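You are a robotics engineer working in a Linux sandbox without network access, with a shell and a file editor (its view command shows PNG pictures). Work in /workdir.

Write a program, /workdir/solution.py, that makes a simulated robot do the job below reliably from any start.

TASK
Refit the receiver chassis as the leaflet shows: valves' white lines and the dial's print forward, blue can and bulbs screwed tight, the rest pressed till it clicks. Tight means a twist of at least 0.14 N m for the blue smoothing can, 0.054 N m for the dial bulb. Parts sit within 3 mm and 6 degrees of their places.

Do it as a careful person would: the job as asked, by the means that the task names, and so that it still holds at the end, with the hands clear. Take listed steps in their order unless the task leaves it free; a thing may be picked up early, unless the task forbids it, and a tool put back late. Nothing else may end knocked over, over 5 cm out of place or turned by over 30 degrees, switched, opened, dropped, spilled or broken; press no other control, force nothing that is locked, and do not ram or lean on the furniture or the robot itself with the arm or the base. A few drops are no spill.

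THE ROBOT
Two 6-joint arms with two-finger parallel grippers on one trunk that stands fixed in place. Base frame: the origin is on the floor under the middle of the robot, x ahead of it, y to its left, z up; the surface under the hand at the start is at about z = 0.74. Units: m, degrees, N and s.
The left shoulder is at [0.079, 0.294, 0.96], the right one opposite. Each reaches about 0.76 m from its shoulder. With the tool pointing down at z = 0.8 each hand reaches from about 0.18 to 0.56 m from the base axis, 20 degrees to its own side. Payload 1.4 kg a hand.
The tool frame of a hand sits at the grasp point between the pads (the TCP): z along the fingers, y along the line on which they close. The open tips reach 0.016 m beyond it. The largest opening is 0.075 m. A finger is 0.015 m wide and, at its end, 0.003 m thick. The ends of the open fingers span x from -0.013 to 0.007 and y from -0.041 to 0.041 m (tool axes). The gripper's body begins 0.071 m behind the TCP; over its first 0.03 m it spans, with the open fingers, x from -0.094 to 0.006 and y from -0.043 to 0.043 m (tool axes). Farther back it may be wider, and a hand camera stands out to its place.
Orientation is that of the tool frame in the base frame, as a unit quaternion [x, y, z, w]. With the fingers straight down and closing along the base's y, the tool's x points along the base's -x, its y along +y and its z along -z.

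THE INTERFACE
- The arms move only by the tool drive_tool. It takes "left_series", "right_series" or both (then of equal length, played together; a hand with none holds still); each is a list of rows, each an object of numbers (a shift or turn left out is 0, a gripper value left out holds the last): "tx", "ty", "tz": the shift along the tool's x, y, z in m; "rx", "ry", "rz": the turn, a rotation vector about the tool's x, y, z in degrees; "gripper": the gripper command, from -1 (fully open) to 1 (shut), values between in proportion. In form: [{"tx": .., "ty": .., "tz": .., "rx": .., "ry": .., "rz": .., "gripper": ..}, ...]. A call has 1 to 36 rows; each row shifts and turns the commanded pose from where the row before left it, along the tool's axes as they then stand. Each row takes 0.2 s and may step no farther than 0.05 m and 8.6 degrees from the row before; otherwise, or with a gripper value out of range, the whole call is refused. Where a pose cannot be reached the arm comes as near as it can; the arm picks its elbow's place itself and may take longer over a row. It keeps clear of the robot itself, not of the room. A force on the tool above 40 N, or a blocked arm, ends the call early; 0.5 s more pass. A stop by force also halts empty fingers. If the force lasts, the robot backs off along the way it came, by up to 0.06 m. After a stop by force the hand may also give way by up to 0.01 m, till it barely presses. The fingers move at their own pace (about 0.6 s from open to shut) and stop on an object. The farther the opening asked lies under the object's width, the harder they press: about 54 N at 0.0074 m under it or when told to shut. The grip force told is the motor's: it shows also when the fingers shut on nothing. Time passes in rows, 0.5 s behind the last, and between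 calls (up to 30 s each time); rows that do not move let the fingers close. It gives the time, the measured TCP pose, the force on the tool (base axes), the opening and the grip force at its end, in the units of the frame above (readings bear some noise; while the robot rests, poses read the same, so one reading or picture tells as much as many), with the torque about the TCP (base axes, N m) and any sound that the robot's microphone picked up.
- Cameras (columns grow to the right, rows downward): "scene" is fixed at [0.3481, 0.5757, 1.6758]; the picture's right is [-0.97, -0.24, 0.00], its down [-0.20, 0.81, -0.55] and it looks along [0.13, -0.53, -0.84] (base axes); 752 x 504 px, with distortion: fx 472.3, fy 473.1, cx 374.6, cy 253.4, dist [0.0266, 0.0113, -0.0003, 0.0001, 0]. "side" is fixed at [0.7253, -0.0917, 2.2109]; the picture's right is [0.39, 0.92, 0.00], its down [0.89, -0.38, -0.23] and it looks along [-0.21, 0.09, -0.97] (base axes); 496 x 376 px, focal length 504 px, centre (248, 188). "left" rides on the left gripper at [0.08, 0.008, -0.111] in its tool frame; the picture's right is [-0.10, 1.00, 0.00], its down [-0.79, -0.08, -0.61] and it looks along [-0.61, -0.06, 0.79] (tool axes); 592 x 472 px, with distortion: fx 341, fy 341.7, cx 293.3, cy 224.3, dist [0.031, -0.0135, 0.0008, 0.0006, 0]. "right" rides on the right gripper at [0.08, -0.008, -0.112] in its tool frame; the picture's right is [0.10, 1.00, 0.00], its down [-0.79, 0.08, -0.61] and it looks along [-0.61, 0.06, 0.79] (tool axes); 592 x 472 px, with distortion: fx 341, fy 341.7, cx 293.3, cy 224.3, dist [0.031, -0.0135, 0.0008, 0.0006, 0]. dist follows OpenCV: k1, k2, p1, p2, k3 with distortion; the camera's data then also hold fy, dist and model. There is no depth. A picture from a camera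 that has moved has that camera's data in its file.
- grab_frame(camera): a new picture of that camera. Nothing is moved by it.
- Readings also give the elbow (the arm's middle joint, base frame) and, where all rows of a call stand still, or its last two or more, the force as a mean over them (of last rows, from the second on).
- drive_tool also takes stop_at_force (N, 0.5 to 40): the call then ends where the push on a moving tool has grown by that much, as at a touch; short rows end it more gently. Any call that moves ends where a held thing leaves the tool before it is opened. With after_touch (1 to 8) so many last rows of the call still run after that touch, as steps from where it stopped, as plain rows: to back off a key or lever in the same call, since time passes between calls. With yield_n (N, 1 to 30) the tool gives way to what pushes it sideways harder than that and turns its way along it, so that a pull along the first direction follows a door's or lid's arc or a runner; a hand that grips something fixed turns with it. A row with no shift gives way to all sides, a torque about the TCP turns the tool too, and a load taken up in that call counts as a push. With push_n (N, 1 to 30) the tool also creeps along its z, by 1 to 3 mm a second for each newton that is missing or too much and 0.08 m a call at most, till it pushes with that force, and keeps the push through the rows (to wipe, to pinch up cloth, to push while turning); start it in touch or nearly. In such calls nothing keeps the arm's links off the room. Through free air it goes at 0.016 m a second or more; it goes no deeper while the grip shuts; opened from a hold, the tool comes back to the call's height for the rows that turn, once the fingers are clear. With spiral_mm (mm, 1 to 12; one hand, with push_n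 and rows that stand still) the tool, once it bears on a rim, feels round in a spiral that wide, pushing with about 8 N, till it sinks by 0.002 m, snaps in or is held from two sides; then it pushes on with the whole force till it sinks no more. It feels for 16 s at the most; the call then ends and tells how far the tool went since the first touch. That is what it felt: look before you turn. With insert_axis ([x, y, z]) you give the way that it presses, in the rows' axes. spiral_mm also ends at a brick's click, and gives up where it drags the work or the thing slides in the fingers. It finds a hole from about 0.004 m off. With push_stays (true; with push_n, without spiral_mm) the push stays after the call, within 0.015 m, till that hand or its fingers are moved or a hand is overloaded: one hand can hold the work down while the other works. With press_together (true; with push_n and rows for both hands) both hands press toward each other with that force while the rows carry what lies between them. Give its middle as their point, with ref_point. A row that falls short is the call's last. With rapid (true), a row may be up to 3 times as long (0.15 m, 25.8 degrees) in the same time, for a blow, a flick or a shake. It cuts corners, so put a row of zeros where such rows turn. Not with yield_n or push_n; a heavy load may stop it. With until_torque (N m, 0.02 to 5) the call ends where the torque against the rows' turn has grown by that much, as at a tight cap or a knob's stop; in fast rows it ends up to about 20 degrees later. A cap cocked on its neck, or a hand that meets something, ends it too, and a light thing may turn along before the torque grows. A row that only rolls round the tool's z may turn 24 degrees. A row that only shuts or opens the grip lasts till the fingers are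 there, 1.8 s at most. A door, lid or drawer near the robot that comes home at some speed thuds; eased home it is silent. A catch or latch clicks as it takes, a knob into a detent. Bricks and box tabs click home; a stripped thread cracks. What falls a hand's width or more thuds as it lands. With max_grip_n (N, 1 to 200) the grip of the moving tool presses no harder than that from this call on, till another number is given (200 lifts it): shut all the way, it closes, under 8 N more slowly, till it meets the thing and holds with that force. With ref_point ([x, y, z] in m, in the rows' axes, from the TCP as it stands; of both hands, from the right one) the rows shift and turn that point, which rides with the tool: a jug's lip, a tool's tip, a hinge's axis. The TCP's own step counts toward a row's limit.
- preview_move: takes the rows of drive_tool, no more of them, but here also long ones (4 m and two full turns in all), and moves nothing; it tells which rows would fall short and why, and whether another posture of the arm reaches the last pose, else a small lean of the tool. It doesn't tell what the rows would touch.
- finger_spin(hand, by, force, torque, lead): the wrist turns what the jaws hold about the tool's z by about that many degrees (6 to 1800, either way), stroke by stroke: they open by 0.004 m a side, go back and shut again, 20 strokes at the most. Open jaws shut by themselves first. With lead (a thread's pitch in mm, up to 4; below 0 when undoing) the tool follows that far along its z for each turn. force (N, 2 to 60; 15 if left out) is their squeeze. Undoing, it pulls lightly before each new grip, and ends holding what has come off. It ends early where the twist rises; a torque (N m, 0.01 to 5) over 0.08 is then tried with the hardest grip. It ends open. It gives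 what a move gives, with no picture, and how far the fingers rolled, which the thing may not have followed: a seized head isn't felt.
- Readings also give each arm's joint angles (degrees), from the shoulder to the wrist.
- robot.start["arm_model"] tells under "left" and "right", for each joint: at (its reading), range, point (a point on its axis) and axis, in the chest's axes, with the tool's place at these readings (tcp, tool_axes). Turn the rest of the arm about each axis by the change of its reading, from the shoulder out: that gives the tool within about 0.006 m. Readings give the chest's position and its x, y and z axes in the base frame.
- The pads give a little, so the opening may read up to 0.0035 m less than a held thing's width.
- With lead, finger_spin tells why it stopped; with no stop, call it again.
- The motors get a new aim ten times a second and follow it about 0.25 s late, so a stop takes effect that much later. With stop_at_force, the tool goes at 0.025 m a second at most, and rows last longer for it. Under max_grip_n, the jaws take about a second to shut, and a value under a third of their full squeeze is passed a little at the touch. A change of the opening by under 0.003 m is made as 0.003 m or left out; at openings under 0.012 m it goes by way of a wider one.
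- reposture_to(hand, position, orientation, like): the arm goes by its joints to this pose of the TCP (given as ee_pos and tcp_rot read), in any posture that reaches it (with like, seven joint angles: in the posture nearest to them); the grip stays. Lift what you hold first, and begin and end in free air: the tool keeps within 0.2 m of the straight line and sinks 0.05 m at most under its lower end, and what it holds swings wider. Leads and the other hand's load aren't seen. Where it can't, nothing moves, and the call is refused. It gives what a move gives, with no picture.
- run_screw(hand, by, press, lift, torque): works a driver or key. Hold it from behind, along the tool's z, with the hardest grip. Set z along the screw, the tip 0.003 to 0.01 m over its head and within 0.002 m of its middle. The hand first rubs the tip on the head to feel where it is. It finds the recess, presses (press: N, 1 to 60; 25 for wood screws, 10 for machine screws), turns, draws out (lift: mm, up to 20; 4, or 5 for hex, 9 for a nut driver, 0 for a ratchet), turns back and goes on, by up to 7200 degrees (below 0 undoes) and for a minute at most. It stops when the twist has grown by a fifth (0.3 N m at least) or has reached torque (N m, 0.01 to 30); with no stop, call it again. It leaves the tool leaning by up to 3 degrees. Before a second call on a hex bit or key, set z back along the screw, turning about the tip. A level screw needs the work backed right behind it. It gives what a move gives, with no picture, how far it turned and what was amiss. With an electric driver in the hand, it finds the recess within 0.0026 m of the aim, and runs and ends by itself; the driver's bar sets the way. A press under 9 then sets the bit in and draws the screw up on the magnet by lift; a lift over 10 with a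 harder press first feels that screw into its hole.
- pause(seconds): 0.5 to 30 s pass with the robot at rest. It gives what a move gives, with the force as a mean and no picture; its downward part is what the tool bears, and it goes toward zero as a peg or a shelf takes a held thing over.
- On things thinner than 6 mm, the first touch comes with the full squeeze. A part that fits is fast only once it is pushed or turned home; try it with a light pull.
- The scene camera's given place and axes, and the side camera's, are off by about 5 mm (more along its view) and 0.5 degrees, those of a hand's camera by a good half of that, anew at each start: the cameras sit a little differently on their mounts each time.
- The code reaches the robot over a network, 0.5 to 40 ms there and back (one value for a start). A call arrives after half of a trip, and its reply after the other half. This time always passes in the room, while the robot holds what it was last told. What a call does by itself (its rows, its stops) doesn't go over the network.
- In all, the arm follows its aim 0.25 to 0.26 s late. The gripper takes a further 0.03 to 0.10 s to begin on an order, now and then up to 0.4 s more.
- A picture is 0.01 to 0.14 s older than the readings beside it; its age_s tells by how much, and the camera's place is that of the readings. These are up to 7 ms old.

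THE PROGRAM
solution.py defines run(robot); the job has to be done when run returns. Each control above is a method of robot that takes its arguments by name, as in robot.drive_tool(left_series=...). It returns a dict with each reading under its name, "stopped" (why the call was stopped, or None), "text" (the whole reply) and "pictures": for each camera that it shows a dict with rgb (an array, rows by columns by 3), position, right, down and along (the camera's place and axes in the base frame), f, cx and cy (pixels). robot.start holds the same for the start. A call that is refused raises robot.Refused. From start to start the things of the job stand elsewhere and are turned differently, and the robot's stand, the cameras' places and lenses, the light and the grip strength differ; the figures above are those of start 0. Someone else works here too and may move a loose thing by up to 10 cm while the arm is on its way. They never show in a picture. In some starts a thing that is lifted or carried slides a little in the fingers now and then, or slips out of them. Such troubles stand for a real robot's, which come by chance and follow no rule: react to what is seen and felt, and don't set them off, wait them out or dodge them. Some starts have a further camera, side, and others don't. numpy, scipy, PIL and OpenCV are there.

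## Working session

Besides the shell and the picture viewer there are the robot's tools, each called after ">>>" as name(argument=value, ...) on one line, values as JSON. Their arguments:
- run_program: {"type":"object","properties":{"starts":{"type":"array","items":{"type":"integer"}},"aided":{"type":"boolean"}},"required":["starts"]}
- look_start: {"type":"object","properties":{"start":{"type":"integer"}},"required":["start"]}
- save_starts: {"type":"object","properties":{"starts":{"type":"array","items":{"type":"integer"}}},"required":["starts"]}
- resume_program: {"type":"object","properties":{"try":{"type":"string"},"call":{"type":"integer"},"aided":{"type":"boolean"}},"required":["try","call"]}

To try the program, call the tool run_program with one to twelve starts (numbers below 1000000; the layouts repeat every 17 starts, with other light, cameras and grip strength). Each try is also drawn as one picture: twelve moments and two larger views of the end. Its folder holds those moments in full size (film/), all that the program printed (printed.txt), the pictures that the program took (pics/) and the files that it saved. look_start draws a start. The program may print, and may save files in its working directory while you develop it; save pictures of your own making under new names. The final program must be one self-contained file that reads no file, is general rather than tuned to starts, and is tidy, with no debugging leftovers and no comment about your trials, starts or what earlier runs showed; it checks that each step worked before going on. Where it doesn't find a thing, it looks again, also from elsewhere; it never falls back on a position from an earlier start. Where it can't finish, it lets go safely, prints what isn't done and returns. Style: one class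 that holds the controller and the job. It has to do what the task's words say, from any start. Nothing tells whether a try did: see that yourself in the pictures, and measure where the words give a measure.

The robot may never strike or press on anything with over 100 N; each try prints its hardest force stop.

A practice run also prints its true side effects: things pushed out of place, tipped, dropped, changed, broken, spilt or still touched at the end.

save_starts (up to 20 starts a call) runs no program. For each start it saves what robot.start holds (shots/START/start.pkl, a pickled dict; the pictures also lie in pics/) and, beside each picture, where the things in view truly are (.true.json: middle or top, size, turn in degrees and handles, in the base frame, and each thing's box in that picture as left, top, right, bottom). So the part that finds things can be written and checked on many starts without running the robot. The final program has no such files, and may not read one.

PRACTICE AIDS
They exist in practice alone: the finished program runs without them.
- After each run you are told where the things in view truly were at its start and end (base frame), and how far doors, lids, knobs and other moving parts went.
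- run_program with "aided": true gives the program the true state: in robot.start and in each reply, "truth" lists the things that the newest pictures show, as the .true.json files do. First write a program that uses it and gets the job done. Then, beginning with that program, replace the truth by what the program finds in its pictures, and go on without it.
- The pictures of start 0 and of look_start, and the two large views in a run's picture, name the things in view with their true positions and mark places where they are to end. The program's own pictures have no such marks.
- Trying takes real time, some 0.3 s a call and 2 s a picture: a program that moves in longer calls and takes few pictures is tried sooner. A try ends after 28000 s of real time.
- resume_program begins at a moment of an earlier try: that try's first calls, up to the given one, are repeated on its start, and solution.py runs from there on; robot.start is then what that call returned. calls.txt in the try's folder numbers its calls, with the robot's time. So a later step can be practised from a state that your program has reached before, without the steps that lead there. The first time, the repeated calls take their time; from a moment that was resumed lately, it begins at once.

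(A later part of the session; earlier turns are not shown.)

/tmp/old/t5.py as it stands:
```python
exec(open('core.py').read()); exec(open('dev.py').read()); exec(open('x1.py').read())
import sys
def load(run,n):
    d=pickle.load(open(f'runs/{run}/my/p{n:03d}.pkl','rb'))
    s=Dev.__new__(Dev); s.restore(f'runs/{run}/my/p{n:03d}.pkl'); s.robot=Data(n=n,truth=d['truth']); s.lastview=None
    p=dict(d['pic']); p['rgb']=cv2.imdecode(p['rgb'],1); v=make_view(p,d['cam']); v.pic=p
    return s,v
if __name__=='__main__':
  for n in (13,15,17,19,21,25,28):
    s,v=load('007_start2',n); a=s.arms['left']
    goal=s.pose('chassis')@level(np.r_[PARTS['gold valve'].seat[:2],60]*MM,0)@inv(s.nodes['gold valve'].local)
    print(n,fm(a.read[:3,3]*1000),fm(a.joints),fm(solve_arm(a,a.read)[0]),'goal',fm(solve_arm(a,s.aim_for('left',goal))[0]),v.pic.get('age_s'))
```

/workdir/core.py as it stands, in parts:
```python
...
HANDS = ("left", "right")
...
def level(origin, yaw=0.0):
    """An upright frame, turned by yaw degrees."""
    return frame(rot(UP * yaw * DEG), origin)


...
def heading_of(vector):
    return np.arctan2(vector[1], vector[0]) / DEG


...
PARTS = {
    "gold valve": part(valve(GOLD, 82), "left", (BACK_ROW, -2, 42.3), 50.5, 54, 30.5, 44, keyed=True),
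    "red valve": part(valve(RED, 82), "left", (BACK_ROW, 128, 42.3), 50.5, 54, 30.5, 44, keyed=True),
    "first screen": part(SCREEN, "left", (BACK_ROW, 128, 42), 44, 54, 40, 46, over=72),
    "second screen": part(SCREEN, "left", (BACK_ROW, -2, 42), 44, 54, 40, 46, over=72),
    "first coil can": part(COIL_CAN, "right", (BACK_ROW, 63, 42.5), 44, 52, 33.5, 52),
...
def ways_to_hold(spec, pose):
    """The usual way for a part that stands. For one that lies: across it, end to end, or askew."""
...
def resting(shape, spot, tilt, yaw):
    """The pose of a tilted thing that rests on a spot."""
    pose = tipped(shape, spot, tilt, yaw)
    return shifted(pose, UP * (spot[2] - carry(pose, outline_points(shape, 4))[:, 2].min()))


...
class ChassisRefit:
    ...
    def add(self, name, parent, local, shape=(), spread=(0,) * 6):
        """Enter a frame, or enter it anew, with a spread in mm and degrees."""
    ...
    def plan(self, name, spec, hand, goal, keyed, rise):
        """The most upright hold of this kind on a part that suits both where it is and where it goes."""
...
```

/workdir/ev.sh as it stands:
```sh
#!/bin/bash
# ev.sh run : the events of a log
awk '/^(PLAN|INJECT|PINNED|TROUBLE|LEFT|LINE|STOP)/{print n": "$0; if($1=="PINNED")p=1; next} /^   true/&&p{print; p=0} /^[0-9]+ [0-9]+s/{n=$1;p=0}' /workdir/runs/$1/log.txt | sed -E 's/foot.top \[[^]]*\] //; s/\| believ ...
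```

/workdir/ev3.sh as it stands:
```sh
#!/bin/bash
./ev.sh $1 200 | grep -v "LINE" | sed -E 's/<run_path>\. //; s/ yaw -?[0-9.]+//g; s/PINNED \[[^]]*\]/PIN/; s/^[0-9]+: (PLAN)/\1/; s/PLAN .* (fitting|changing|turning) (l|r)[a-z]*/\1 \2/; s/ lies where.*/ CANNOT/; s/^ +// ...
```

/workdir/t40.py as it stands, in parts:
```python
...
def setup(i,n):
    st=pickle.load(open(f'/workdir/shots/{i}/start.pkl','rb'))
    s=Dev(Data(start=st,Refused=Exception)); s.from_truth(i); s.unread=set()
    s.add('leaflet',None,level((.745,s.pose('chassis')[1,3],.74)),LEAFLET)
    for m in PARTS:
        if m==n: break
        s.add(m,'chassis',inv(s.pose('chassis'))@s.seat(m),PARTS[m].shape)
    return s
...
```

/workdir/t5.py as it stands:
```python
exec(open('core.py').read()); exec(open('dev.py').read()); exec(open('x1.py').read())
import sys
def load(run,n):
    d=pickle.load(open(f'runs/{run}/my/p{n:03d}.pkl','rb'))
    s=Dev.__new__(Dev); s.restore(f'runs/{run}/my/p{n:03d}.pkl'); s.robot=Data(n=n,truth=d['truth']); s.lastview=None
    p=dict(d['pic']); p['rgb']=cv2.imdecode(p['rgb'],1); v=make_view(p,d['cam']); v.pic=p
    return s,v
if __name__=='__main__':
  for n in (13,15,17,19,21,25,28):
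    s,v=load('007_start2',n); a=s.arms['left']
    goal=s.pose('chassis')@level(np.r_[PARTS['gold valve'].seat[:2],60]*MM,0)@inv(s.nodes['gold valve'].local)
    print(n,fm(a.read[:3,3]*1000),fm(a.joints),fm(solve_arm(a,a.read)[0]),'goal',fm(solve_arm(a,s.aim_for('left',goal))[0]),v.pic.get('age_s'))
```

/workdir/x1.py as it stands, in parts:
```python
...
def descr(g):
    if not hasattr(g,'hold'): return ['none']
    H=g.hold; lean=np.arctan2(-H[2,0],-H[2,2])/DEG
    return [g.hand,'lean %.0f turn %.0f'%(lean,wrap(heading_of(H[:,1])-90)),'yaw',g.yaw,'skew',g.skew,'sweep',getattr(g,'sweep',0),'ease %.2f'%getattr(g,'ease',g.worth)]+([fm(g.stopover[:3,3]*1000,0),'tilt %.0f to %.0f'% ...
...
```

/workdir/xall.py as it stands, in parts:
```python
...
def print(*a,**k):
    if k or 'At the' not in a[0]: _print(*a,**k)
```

>>> run_program(starts=[212,214,215,216,217,218,219,220], aided=true)

```text
start 212: the program ran to its end; ended at 1376 s after 619 calls; force stops 0; side effects: none; picture: runs/047_start212/film.png
truly, at the start (base frame, m): receiver chassis middle [0.616, 0.008, 0.784], turned -92.0 degrees; black dial glass middle [0.476, -0.393, 0.774], turned -162.0 degrees; red valve middle [0.56, 0.234, 0.787], turned -62.0 degrees; gold valve middle [0.496, 0.23, 0.787], turned -122.0 degrees; grey valve middle [0.556, 0.3, 0.783], turned -77.0 degrees; glass valve middle [0.62, 0.303, 0.792], turned -102.0 degrees; black valve middle [0.624, 0.237, 0.789], turned -47.0 degrees; cream tuning drum middle [0.492, 0.296, 0.758], turned -87.0 degrees; copper coil can middle [0.587, -0.223, 0.779], turned -90.0 degrees; silver valve screen middle [0.52, 0.382, 0.771], turned -88.0 degrees; copper coil can middle [0.588, -0.289, 0.779],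 turned -90.0 degrees; silver valve screen middle [0.696, 0.362, 0.771], turned -100.0 degrees; blue smoothing can middle [0.524, -0.289, 0.781], turned -90.0 degrees; green voltage plug middle [0.523, -0.223, 0.758], turned -90.0 degrees; dial bulb middle [0.459, -0.224, 0.761], turned -90.0 degrees; dial bulb middle [0.46, -0.29, 0.761], turned -90.0 degrees
truly, at the end (base frame, m): receiver chassis middle [0.615, 0.008, 0.784], turned -92.0 degrees; black dial glass middle [0.552, 0.011, 0.81], turned -92.0 degrees; red valve middle [0.687, 0.134, 0.823], turned -92.0 degrees; gold valve middle [0.683, 0.004, 0.823], turned -92.0 degrees; grey valve middle [0.617, 0.07, 0.819], turned -91.0 degrees; glass valve middle [0.615, 0.006, 0.828], turned -91.0 degrees; black valve middle [0.613, -0.058, 0.825], turned -92.0 degrees; cream tuning drum middle [0.619, 0.136, 0.823], turned -107.0 degrees; copper coil can middle [0.685, 0.069, 0.816], turned -46.0 degrees; silver valve screen middle [0.687, 0.134, 0.813], turned -112.0 degrees; copper coil can middle [0.682, -0.061, 0.816], turned -69.0 degrees; silver valve screen middle [0.683, 0.004, 0.813], turned -86.0 degrees; blue smoothing can middle [0.612, -0.122, 0.818], turned -69.0 degrees; green voltage plug middle [0.55, -0.132, 0.796], turned 28.0 degrees; dial bulb middle [0.556, 0.112, 0.812], turned -62.0 degrees; dial bulb middle [0.551, -0.092, 0.812], turned -69.0 degrees
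The chassis is refitted.

start 214: the program ran to its end; ended at 1342 s after 620 calls; force stops 0; side effects: none; picture: runs/047_start214/film.png
truly, at the start (base frame, m): receiver chassis middle [0.609, 0.003, 0.784], turned -83.0 degrees; black dial glass middle [0.503, -0.406, 0.774], turned -167.0 degrees; red valve middle [0.552, 0.234, 0.787], turned -59.0 degrees; gold valve middle [0.488, 0.228, 0.787], turned -119.0 degrees; grey valve middle [0.545, 0.3, 0.783], turned -74.0 degrees; glass valve middle [0.609, 0.306, 0.792], turned -99.0 degrees; black valve middle [0.615, 0.24, 0.789], turned -44.0 degrees; cream tuning drum middle [0.482, 0.294, 0.758], turned -84.0 degrees; copper coil can middle [0.592, -0.217, 0.779], turned -89.0 degrees; silver valve screen middle [0.435, 0.403, 0.771], turned -89.0 degrees; copper coil can middle [0.594, -0.283, 0.779], turned -89.0 degrees; silver valve screen middle [0.563, 0.394, 0.771], turned -91.0 degrees; blue smoothing can middle [0.53, -0.284, 0.781], turned -89.0 degrees; green voltage plug middle [0.528, -0.218, 0.758], turned -89.0 degrees; dial bulb middle [0.464, -0.219, 0.761], turned -89.0 degrees; dial bulb middle [0.466, -0.285, 0.761], turned -89.0 degrees
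truly, at the end (base frame, m): receiver chassis middle [0.609, 0.003, 0.784], turned -83.0 degrees; black dial glass middle [0.546, -0.005, 0.81], turned -83.0 degrees; red valve middle [0.661, 0.139, 0.823], turned -83.0 degrees; gold valve middle [0.677, 0.01, 0.823], turned -83.0 degrees; grey valve middle [0.602, 0.065, 0.819], turned -84.0 degrees; glass valve middle [0.609, 0.001, 0.828], turned -83.0 degrees; black valve middle [0.617, -0.062, 0.825], turned -83.0 degrees; cream tuning drum middle [0.593, 0.13, 0.823], turned -113.0 degrees; copper coil can middle [0.669, 0.074, 0.816], turned -38.0 degrees; silver valve screen middle [0.661, 0.139, 0.813], turned -120.0 degrees; copper coil can middle [0.685, -0.055, 0.816], turned -68.0 degrees; silver valve screen middle [0.677, 0.01, 0.813], turned -102.0 degrees; blue smoothing can middle [0.625, -0.126, 0.818], turned -76.0 degrees; green voltage plug middle [0.565, -0.145, 0.796], turned -83.0 degrees; dial bulb middle [0.535, 0.097, 0.812], turned -62.0 degrees; dial bulb middle [0.56, -0.106, 0.812], turned -68.0 degrees
At the second bulb: the fingers do not get to the second bulb.
The chassis is refitted.

start 215: the program ran to its end; ended at 1255 s after 553 calls; force stops 0; side effects: none; picture: runs/047_start215/film.png
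truly, at the start (base frame, m): receiver chassis middle [0.595, -0.001, 0.784], turned -92.0 degrees; black dial glass middle [0.616, -0.39, 0.774], turned -171.0 degrees; red valve middle [0.478, 0.233, 0.787], turned -63.0 degrees; gold valve middle [0.414, 0.231, 0.787], turned -123.0 degrees; grey valve middle [0.476, 0.299, 0.783], turned -78.0 degrees; glass valve middle [0.539, 0.302, 0.792], turned -103.0 degrees; black valve middle [0.542, 0.236, 0.789], turned -48.0 degrees; cream tuning drum middle [0.412, 0.297, 0.758], turned -88.0 degrees; copper coil can middle [0.641, -0.219, 0.779], turned -82.0 degrees; silver valve screen middle [0.407, 0.387, 0.771], turned -77.0 degrees; copper coil can middle [0.65, -0.285, 0.779], turned -82.0 degrees; silver valve screen middle [0.685, 0.281, 0.771], turned -80.0 degrees; blue smoothing can middle [0.587, -0.294, 0.781], turned -82.0 degrees; green voltage plug middle [0.577, -0.229, 0.758], turned -82.0 degrees; dial bulb middle [0.514, -0.238, 0.761], turned -82.0 degrees; dial bulb middle [0.523, -0.303, 0.761], turned -82.0 degrees
truly, at the end (base frame, m): receiver chassis middle [0.594, -0.001, 0.784], turned -92.0 degrees; black dial glass middle [0.53, 0.001, 0.81], turned -92.0 degrees; red valve middle [0.666, 0.125, 0.823], turned -93.0 degrees; gold valve middle [0.662, -0.005, 0.823], turned -92.0 degrees; grey valve middle [0.596, 0.062, 0.819], turned -91.0 degrees; glass valve middle [0.594, -0.003, 0.828], turned -91.0 degrees; black valve middle [0.592, -0.067, 0.825], turned -92.0 degrees; cream tuning drum middle [0.598, 0.127, 0.823], turned -107.0 degrees; copper coil can middle [0.664, 0.06, 0.816], turned -54.0 degrees; silver valve screen middle [0.666, 0.125, 0.813], turned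 -109.0 degrees; copper coil can middle [0.66, -0.07, 0.816], turned -62.0 degrees; silver valve screen middle [0.662, -0.005, 0.813], turned -58.0 degrees; blue smoothing can middle [0.59, -0.131, 0.818], turned -60.0 degrees; green voltage plug middle [0.528, -0.141, 0.796], turned -70.0 degrees; dial bulb middle [0.536, 0.103, 0.812], turned -47.0 degrees; dial bulb middle [0.529, -0.101, 0.812], turned -61.0 degrees
The chassis is refitted.

start 216: the program ran to its end; ended at 1272 s after 572 calls; force stops 0; side effects: none; picture: runs/047_start216/film.png
truly, at the start (base frame, m): receiver chassis middle [0.594, -0.003, 0.784], turned -93.0 degrees; black dial glass middle [0.549, -0.388, 0.774], turned -147.0 degrees; red valve middle [0.504, 0.234, 0.787], turned -64.0 degrees; gold valve middle [0.44, 0.233, 0.787], turned -124.0 degrees; grey valve middle [0.504, 0.3, 0.783], turned -79.0 degrees; glass valve middle [0.568, 0.301, 0.792], turned -104.0 degrees; black valve middle [0.568, 0.235, 0.789], turned -49.0 degrees; cream tuning drum middle [0.44, 0.299, 0.758], turned -89.0 degrees; copper coil can middle [0.628, -0.225, 0.779], turned -89.0 degrees; silver valve screen middle [0.492, 0.402, 0.771], turned -79.0 degrees; copper coil can middle [0.629, -0.29, 0.779], turned -89.0 degrees; silver valve screen middle [0.648, 0.257, 0.771], turned -120.0 degrees; blue smoothing can middle [0.565, -0.292, 0.781], turned -89.0 degrees; green voltage plug middle [0.564, -0.226, 0.758], turned -89.0 degrees; dial bulb middle [0.5, -0.227, 0.761], turned -89.0 degrees; dial bulb middle [0.501, -0.293, 0.761], turned -89.0 degrees
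truly, at the end (base frame, m): receiver chassis middle [0.594, -0.003, 0.784], turned -93.0 degrees; black dial glass middle [0.529, 0.0, 0.81], turned -93.0 degrees; red valve middle [0.669, 0.121, 0.823], turned -94.0 degrees; gold valve middle [0.661, -0.008, 0.823], turned -93.0 degrees; grey valve middle [0.597, 0.059, 0.819], turned -94.0 degrees; glass valve middle [0.594, -0.004, 0.828], turned -93.0 degrees; black valve middle [0.59, -0.068, 0.825], turned -93.0 degrees; cream tuning drum middle [0.601, 0.125, 0.823], turned -108.0 degrees; copper coil can middle [0.665, 0.056, 0.816], turned -64.0 degrees; silver valve screen middle [0.669, 0.121, 0.813], turned -113.0 degrees; copper coil can middle [0.658, -0.073, 0.816], turned -71.0 degrees; silver valve screen middle [0.661, -0.008, 0.813], turned -92.0 degrees; blue smoothing can middle [0.586, -0.132, 0.818], turned -71.0 degrees; green voltage plug middle [0.524, -0.141, 0.796], turned -79.0 degrees; dial bulb middle [0.538, 0.103, 0.812], turned -57.0 degrees; dial bulb middle [0.526, -0.101, 0.812], turned -63.0 degrees
The chassis is refitted.

start 217: the program ran to its end; ended at 1192 s after 528 calls; force stops 0; side effects: none; picture: runs/047_start217/film.png
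truly, at the start (base frame, m): receiver chassis middle [0.554, -0.007, 0.784], turned -92.0 degrees; black dial glass middle [0.423, -0.4, 0.774], turned -174.0 degrees; red valve middle [0.452, 0.22, 0.787], turned -58.0 degrees; gold valve middle [0.388, 0.212, 0.787], turned -118.0 degrees; grey valve middle [0.443, 0.286, 0.783], turned -73.0 degrees; glass valve middle [0.507, 0.294, 0.792], turned -98.0 degrees; black valve middle [0.515, 0.229, 0.789], turned -43.0 degrees; cream tuning drum middle [0.38, 0.278, 0.758], turned -83.0 degrees; copper coil can middle [0.574, -0.225, 0.779], turned -84.0 degrees; silver valve screen middle [0.478, 0.399, 0.771], turned -114.0 degrees; copper coil can middle [0.581, -0.291, 0.779], turned -84.0 degrees; silver valve screen middle [0.682, 0.31, 0.771], turned -80.0 degrees; blue smoothing can middle [0.518, -0.297, 0.781], turned -84.0 degrees; green voltage plug middle [0.511, -0.232, 0.758], turned -84.0 degrees; dial bulb middle [0.447, -0.238, 0.761], turned -84.0 degrees; dial bulb middle [0.454, -0.304, 0.761], turned -84.0 degrees
truly, at the end (base frame, m): receiver chassis middle [0.554, -0.007, 0.784], turned -92.0 degrees; black dial glass middle [0.49, -0.005, 0.81], turned -92.0 degrees; red valve middle [0.626, 0.119, 0.823], turned -92.0 degrees; gold valve middle [0.622, -0.011, 0.823], turned -92.0 degrees; grey valve middle [0.556, 0.054, 0.819], turned -92.0 degrees; glass valve middle [0.554, -0.009, 0.828], turned -91.0 degrees; black valve middle [0.552, -0.073, 0.825], turned -92.0 degrees; cream tuning drum middle [0.558, 0.12, 0.823], turned -77.0 degrees; copper coil can middle [0.624, 0.054, 0.816], turned -69.0 degrees; silver valve screen middle [0.625, 0.119, 0.813], turned -155.0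 degrees; copper coil can middle [0.62, -0.076, 0.816], turned -62.0 degrees; silver valve screen middle [0.622, -0.011, 0.813], turned -97.0 degrees; blue smoothing can middle [0.55, -0.137, 0.818], turned -69.0 degrees; green voltage plug middle [0.488, -0.148, 0.796], turned -84.0 degrees; dial bulb middle [0.495, 0.096, 0.812], turned -47.0 degrees; dial bulb middle [0.489, -0.108, 0.812], turned -61.0 degrees
At the first screen: the first screen is not where it was.
The chassis is refitted.

start 218: the program ran to its end; ended at 231 s after 58 calls; force stops 0; side effects: none; picture: runs/047_start218/film.png
truly, at the start (base frame, m): receiver chassis middle [0.534, 0.003, 0.784], turned -90.0 degrees; black dial glass middle [0.528, -0.386, 0.774], turned -161.0 degrees; red valve middle [0.576, 0.231, 0.787], turned -72.0 degrees; gold valve middle [0.512, 0.239, 0.787], turned -132.0 degrees; grey valve middle [0.584, 0.296, 0.783], turned -87.0 degrees; glass valve middle [0.647, 0.288, 0.792], turned -112.0 degrees; black valve middle [0.639, 0.223, 0.789], turned -57.0 degrees; cream tuning drum middle [0.52, 0.304, 0.758], turned -97.0 degrees; copper coil can middle [0.531, -0.237, 0.779], turned -92.0 degrees; silver valve screen middle [0.422, 0.293, 0.771], turned -71.0 degrees; copper coil can middle [0.529, -0.303, 0.779], turned -92.0 degrees; silver valve screen middle [0.709, 0.397, 0.771], turned -75.0 degrees; blue smoothing can middle [0.465, -0.302, 0.781], turned -92.0 degrees; green voltage plug middle [0.467, -0.236, 0.758], turned -92.0 degrees; dial bulb middle [0.403, -0.234, 0.761], turned -92.0 degrees; dial bulb middle [0.401, -0.3, 0.761], turned -92.0 degrees
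truly, at the end (base frame, m): receiver chassis middle [0.534, 0.003, 0.784], turned -90.0 degrees; black dial glass middle [0.528, -0.386, 0.774], turned -161.0 degrees; red valve middle [0.575, 0.231, 0.787], turned -73.0 degrees; gold valve middle [0.521, 0.191, 0.754], turned 96.0 degrees; grey valve middle [0.584, 0.296, 0.783], turned -87.0 degrees; glass valve middle [0.647, 0.288, 0.792], turned -112.0 degrees; black valve middle [0.639, 0.223, 0.789], turned -57.0 degrees; cream tuning drum middle [0.52, 0.304, 0.758], turned -97.0 degrees; copper coil can middle [0.531, -0.237, 0.779], turned -92.0 degrees; silver valve screen middle [0.422, 0.293, 0.771], turned -71.0 degrees; copper coil can middle [0.529, -0.303, 0.779], turned -92.0 degrees; silver valve screen middle [0.709, 0.397, 0.771], turned -75.0 degrees; blue smoothing can middle [0.465, -0.302, 0.781], turned -92.0 degrees; green voltage plug middle [0.467, -0.236, 0.758], turned -92.0 degrees; dial bulb middle [0.403, -0.234, 0.761], turned -92.0 degrees; dial bulb middle [0.401, -0.3, 0.761], turned -92.0 degrees
At the gold valve: the gold valve is not in the fingers.
At the gold valve: the gold valve lies where the fingers cannot take it.
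At the gold valve: the gold valve lies where the fingers cannot take it.
At the gold valve: the gold valve lies where the fingers cannot take it.
At the gold valve: the gold valve lies where the fingers cannot take it.
Not done: gold valve, red valve, first screen, second screen, first coil can, second coil can, black valve, glass valve, grey valve, blue can, tuning drum, voltage plug, first bulb, second bulb, dial glass.

start 219: the program ran to its end; ended at 1210 s after 553 calls; force stops 0; side effects: none; picture: runs/047_start219/film.png
truly, at the start (base frame, m): receiver chassis middle [0.578, -0.005, 0.784], turned -83.0 degrees; black dial glass middle [0.503, -0.397, 0.774], turned -145.0 degrees; red valve middle [0.489, 0.223, 0.787], turned -63.0 degrees; gold valve middle [0.425, 0.221, 0.787], turned -123.0 degrees; grey valve middle [0.486, 0.289, 0.783], turned -78.0 degrees; glass valve middle [0.55, 0.292, 0.792], turned -103.0 degrees; black valve middle [0.553, 0.226, 0.789], turned -48.0 degrees; cream tuning drum middle [0.422, 0.287, 0.758], turned -88.0 degrees; copper coil can middle [0.639, -0.235, 0.779], turned -92.0 degrees; silver valve screen middle [0.507, 0.394, 0.771], turned -67.0 degrees; copper coil can middle [0.637, -0.301, 0.779], turned -92.0 degrees; silver valve screen middle [0.636, 0.285, 0.771], turned -59.0 degrees; blue smoothing can middle [0.573, -0.299, 0.781], turned -92.0 degrees; green voltage plug middle [0.575, -0.233, 0.758], turned -92.0 degrees; dial bulb middle [0.511, -0.23, 0.761], turned -92.0 degrees; dial bulb middle [0.509, -0.296, 0.761], turned -92.0 degrees
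truly, at the end (base frame, m): receiver chassis middle [0.578, -0.005, 0.784], turned -83.0 degrees; black dial glass middle [0.514, -0.013, 0.81], turned -83.0 degrees; red valve middle [0.631, 0.13, 0.823], turned -84.0 degrees; gold valve middle [0.646, 0.001, 0.823], turned -83.0 degrees; grey valve middle [0.571, 0.056, 0.819], turned -84.0 degrees; glass valve middle [0.579, -0.007, 0.828], turned -83.0 degrees; black valve middle [0.586, -0.071, 0.825], turned -83.0 degrees; cream tuning drum middle [0.563, 0.122, 0.823], turned -121.0 degrees; copper coil can middle [0.639, 0.065, 0.816], turned -84.0 degrees; silver valve screen middle [0.631, 0.13, 0.813], turned -91.0 degrees; copper coil can middle [0.654, -0.064, 0.816], turned -68.0 degrees; silver valve screen middle [0.646, 0.001, 0.813], turned -24.0 degrees; blue smoothing can middle [0.593, -0.134, 0.818], turned -76.0 degrees; green voltage plug middle [0.533, -0.153, 0.796], turned -61.0 degrees; dial bulb middle [0.505, 0.089, 0.812], turned -60.0 degrees; dial bulb middle [0.529, -0.114, 0.812], turned -69.0 degrees
The chassis is refitted.

start 220: the program ran to its end; ended at 1945 s after 763 calls; force stops 0; side effects: none; picture: runs/047_start220/film.png
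truly, at the start (base frame, m): receiver chassis middle [0.559, 0.004, 0.784], turned -90.0 degrees; black dial glass middle [0.613, -0.404, 0.774], turned -154.0 degrees; red valve middle [0.493, 0.227, 0.787], turned -63.0 degrees; gold valve middle [0.429, 0.224, 0.787], turned -123.0 degrees; grey valve middle [0.49, 0.293, 0.783], turned -78.0 degrees; glass valve middle [0.554, 0.295, 0.792], turned -103.0 degrees; black valve middle [0.557, 0.229, 0.789], turned -48.0 degrees; cream tuning drum middle [0.426, 0.29, 0.758], turned -88.0 degrees; copper coil can middle [0.536, -0.221, 0.779], turned -88.0 degrees; silver valve screen middle [0.425, 0.381, 0.771], turned -105.0 degrees; copper coil can middle [0.537, -0.287, 0.779], turned -88.0 degrees; silver valve screen middle [0.626, 0.404, 0.771], turned -59.0 degrees; blue smoothing can middle [0.473, -0.289, 0.781], turned -88.0 degrees; green voltage plug middle [0.472, -0.223, 0.758], turned -88.0 degrees; dial bulb middle [0.408, -0.225, 0.761], turned -88.0 degrees; dial bulb middle [0.41, -0.291, 0.761], turned -88.0 degrees
truly, at the end (base frame, m): receiver chassis middle [0.559, 0.004, 0.784], turned -90.0 degrees; black dial glass middle [0.613, -0.404, 0.774], turned -154.0 degrees; red valve middle [0.525, 0.249, 0.771], turned -68.0 degrees; gold valve middle [0.316, 0.044, 0.754], turned 47.0 degrees; grey valve middle [0.49, 0.293, 0.783], turned -78.0 degrees; glass valve middle [0.554, 0.295, 0.792], turned -103.0 degrees; black valve middle [0.556, 0.229, 0.789], turned -48.0 degrees; cream tuning drum middle [0.426, 0.29, 0.758], turned -88.0 degrees; copper coil can middle [0.536, -0.221, 0.779], turned -88.0 degrees; silver valve screen middle [0.425, 0.381, 0.771], turned -105.0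 degrees; copper coil can middle [0.537, -0.287, 0.779], turned -88.0 degrees; silver valve screen middle [0.626, 0.404, 0.771], turned -59.0 degrees; blue smoothing can middle [0.473, -0.289, 0.781], turned -88.0 degrees; green voltage plug middle [0.472, -0.223, 0.758], turned -88.0 degrees; dial bulb middle [0.408, -0.225, 0.761], turned -88.0 degrees; dial bulb middle [0.41, -0.291, 0.761], turned -88.0 degrees
At the gold valve: the gold valve is not in the fingers.
At the gold valve: the gold valve cannot be brought into a fitting hold.
At the gold valve: the gold valve cannot be brought into a fitting hold.
At the gold valve: the gold valve is not in the fingers.
At the gold valve: the gold valve cannot be brought into a fitting hold.
At the gold valve: the gold valve cannot be brought into a fitting hold.
Not done: gold valve, red valve, first screen, second screen, first coil can, second coil can, black valve, glass valve, grey valve, blue can, tuning drum, voltage plug, first bulb, second bulb, dial glass.
```

```bash
cd /workdir && cp final_046.py solution.py && for d in runs/047* runs/042*; do echo -n "${d:5} "; awk '/=== enter dial/{if(!a)a=$NF} /=== press dial/{b=$NF; n++} /^PLAN dial/{p=$5" "$7" "$9" skew "$13" "$17} END{print a,b,n,p}' $d/log.txt; done
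```

```text
047_start212 573) 608) 1 right 40 90 skew -12 0.76
047_start214 588) 611) 2 right 55 90 skew -12 0.74
047_start215 535) 544) 1 right 40 90 skew 0 0.77
047_start216 548) 561) 1 right 40 90 skew -20 0.94
047_start217 506) 519) 1 right 25 90 skew 0 0.94
047_start218    
047_start219 531) 544) 1 right 30 90 skew -20 0.74
047_start220    
042_start39 484) 494) 1 right 20 90 skew 0 0.94
042_start42 562) 571) 1 right 40 90 skew -12 0.78
042_start44 572) 609) 1 right 55 90 skew -12 0.74
042_start57 510) 528) 1 right 10 90 skew -12 0.26
042_start58 509) 527) 1 right 30 90 skew -20 0.28
042_start60 521) 581) 3 right 35 90 skew 0 0.94
042_start62 704) 715) 1 right 40 90 skew 0 0.77
042_start63 515) 528) 1 right 40 90 skew -20 0.94
```

```bash
cd /workdir && for s in 218 220; do echo "## $s"; ./ev3.sh 047_start$s | cut -c1-1300; done; grep "^LINE gold" runs/047_start220/log.txt | head -5; ls runs/047_start218/my | grep "^o" | tr '\n' ' '; cat mo.py
```

```text
## 218
40: TROUBLE gold valve CANNOT;45: TROUBLE gold valve CANNOT;45: TROUBLE gold valve CANNOT;45: TROUBLE gold valve CANNOT;
## 220
196: TROUBLE gold valve cannot be brought into a fitting hold;213: PIN 0.55 [322 48 756] t93/-44;T [317 44 754] tilt 93 ;changing l 80 turn -15 1.00 [291 78 755] tilt 90 to -44;238: PIN 0.54 [326 53 755] t92/-44;T [321 49 754] tilt 93 ;changing l 80 turn -8 1.00 [291 78 755] tilt 90 to -44;265: PIN 0.55 [323 50 755] t93/-44;T [318 46 754] tilt 93 ;changing l 80 turn 8 1.00 [291 78 755] tilt 90 to -44;290: PIN 0.55 [322 47 755] t93/-44;T [318 44 754] tilt 93 ;changing l 80 turn -8 1.00 [291 78 755] tilt 90 to -44;319: PIN 0.56 [322 48 755] t92/-44;T [317 45 754] tilt 93 ;changing l 80 turn -8 1.00 [291 78 755] tilt 90 to -44;348: PIN 0.55 [323 49 755] t93/-44;T [318 46 754] tilt 93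 ;changing l 80 turn 8 1.00 [291 78 755] tilt 90 to -44;367: TROUBLE gold valve cannot be brought into a fitting hold;384: PIN 0.55 [320 48 756] t92/-46;T [316 45 754] tilt 93 ;changing l 80 turn -8 1.00 [291 78 755] tilt 90 to -44;411: PIN 0.56 [324 48 754] t92/-44;T [319 45 754] tilt 93 ;changing l 80 turn 8 1.00 [291 78 755] tilt 90 to -44;421: STOP stopped in row 8 (left hand): the held thing left the tool; the commanded pose i;436: PIN 0.59 [326 64 756] t92/-40;T [322 59 755] tilt 93 ;changing l 80 turn 8 1.00 [291 78 755] tilt 90 to -44;465: PIN 0.61 [323 50 755] t92/-44;T [319 46 755] tilt 93 ;cha
LINE gold valve True -34.0 [-33.0]
LINE gold valve True -31.8 [-32.0]
o003.jpg o004.jpg o006.jpg o008.jpg o010.jpg o013.jpg o015.jpg o017.jpg o019.jpg o021.jpg o023.jpg o026.jpg o032.jpg o033.jpg o035.jpg o037.jpg o039.jpg o041.jpg o046.jpg o047.jpg o050.jpg o051.jpg o054.jpg o055.jpg o058.jpg import cv2,numpy as np,sys,glob
ims=[]
for a in sys.argv[1:]:
    r,n=a.split(':')
    f=f'runs/{r}/my/o{int(n):03d}.jpg' if int(n)>0 else sorted(glob.glob(f'runs/{r}/my/o*.jpg'),key=lambda f:int(f.split('/o')[-1][:-4]))[int(n)]
    ims.append(cv2.putText(cv2.resize(cv2.imread(f),(640,510),interpolation=cv2.INTER_AREA),a,(5,20),0,.7,(0,255,255),2))
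w=3 if len(ims)>4 else 2
ims+=[0*ims[0]]*(-len(ims)%w)
cv2.imwrite('v/a.png',np.vstack([np.hstack(ims[i:i+w]) for i in range(0,len(ims),w)]))
```

```bash
cd /workdir && ./ev.sh 047_start220 110 | head -24; ./ev.sh 047_start218 110 | head -8; python mo.py 047_start218:37 047_start218:39 047_start220:214 047_start220:218
```

```text
14: LINE gold valve True -34.0 [-33.0]
14: LINE red valve True 28.0 [27.0]
14: LINE black valve False 2.0 [42.0]
14: LINE glass valve False 2.0 [-13.0]
14: LINE grey valve True 12.0 [12.0]
18: PLAN gold valve fitting left lean 45 turn -8 yaw 0.0 ease 0.96
25: LINE gold valve True -31.8 [-32.0]
25: STOP stopped in row 6 (left hand): the held thing left the tool; the commanded pose is now the measured on
28: TROUBLE <run_path>. gold valve is not in the fingers
44: PINNED [466 224 775] 0.50 [469 225 769] t92/-28
   T [461 224 770] yaw -24.0 tilt 93 
44: PLAN gold valve changing left lean 140 turn -8 yaw 7.5 ease 0.97 [291 78 755] tilt 90 to -44
71: PINNED [321 49 760] 0.55 [322 49 755] t93/-44
   T [315 46 754] yaw -42.0 tilt 93 
71: PLAN gold valve changing left lean 80 turn -8 yaw 7.5 ease 1.00 [291 78 755] tilt 90 to -44
98: PINNED [322 48 760] 0.54 [323 49 756] t92/-44
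   T [317 46 754] yaw -41.0 tilt 93 
98: PLAN gold valve changing left lean 80 turn 8 yaw -7.5 ease 1.00 [291 78 755] tilt 90 to -44
125: PINNED [320 46 760] 0.55 [320 47 755] t92/-44
   T [315 44 754] yaw -41.0 tilt 93 
125: PLAN gold valve changing left lean 80 turn 8 yaw -7.5 ease 1.00 [291 78 755] tilt 90 to -44
152: PINNED [320 47 760] 0.56 [320 48 754] t93/-44
   T [315 45 754] yaw -41.0 tilt 93 
152: PLAN gold valve changing left lean 80 turn 8 yaw -7.5 ease 1.00 [291 78 755] tilt 90 to -44
14: LINE grey valve True 3.2 [3.0]
14: LINE gold valve True -42.8 [-42.0]
14: LINE glass valve False -6.8 [-22.0]
14: LINE red valve False -6.8 [18.0]
14: LINE black valve False -6.8 [33.0]
18: PLAN gold valve fitting left lean 40 turn -22 yaw 0.0 ease 0.94
25: LINE gold valve True -41.4 [-42.0]
25: STOP stopped in row 6 (left hand): the held thing left the tool; the commanded pose is now the measured on
```

View /workdir/v/a.png

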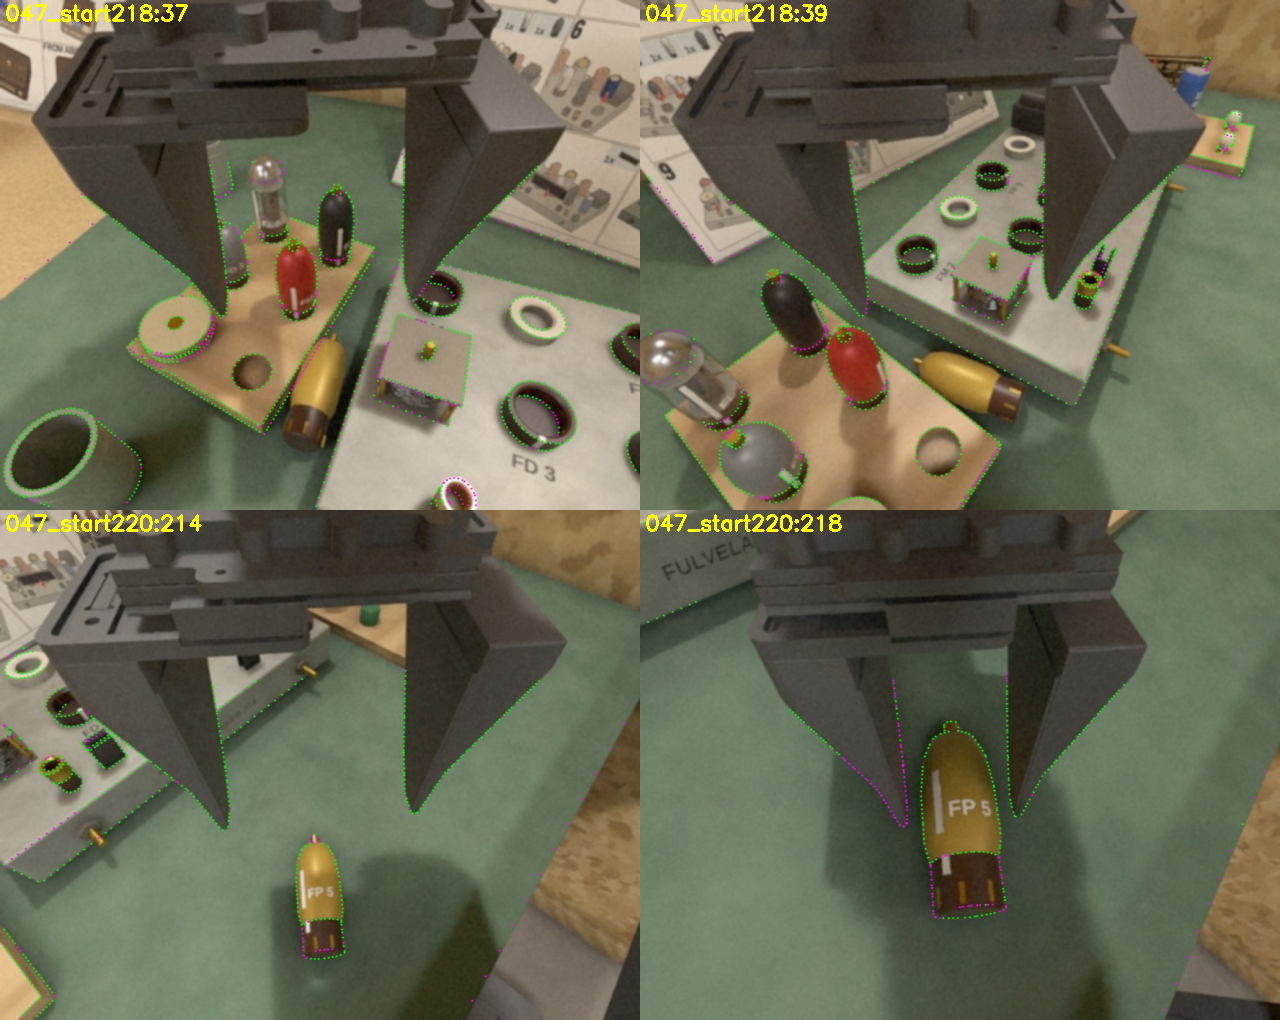

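```bash
cd /workdir && cat > t51.py <<'E'
from t40 import *
n='gold valve'; s=setup(16,n); sh=PARTS[n].shape; print(s.arms['left'].range.T)
src=np.array([.32,.05,.74]); out=heading_of(src-s.arms['left'].points[0])
for aside in range(-150,181,30):
    X=resting(sh,src,93,out+aside); s.add(n,None,X,sh); row=[]
    for h in HANDS:
        for spot in ((.32,.05),(.35,.0),(.3,-.05))[:3 if h=='left' else 1]:
            g=s.plan(n,ways_to_hold(PARTS[n],X)[0],h,level((*spot,.74)),False,.03)
            row.append('%s %.2f %s'%(h[0],g.ease,descr(g)[1].split()[1]))
    print(aside,' | '.join(row),flush=True)
E
time python t51.py
```

```text
[[-148.  -88.    2.  -88.    2. -118.]
 [ 173.  118.  175.   88.  178.  118.]]
-150 l -0.12 -70 | l -0.13 -70 | l -0.12 -70 | r 0.11 60
-120 l 0.19 60 | l 0.19 60 | l 0.19 60 | r -0.16 -60
-90 l 0.84 -50 | l 0.84 -50 | l 0.84 -50 | r 0.90 -50
-60 l 0.93 60 | l 0.93 60 | l 0.93 60 | r 0.90 -50
-30 l 0.00 60 | l 0.00 60 | l 0.00 60 | r 0.90 -50
0 l -0.07 70 | l -0.06 70 | l -0.06 70 | r 0.90 -50
30 l -0.03 60 | l -0.03 60 | l -0.03 60 | r 0.89 60
60 l 0.93 60 | l 0.93 60 | l 0.93 60 | r -0.08 70
90 l 0.84 -50 | l 0.84 -50 | l 0.84 -50 | r -0.60 90
120 l 0.90 -50 | l 0.90 -50 | l 0.90 -50 | r -0.09 80
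150 l 0.90 -50 | l 0.90 -50 | l 0.90 -50 | r -0.05 70
180 l 0.90 -50 | l 0.90 -50 | l 0.90 -50 | r 0.91 60
real	1m8.422s
user	1m8.103s
sys	0m0.130s
```

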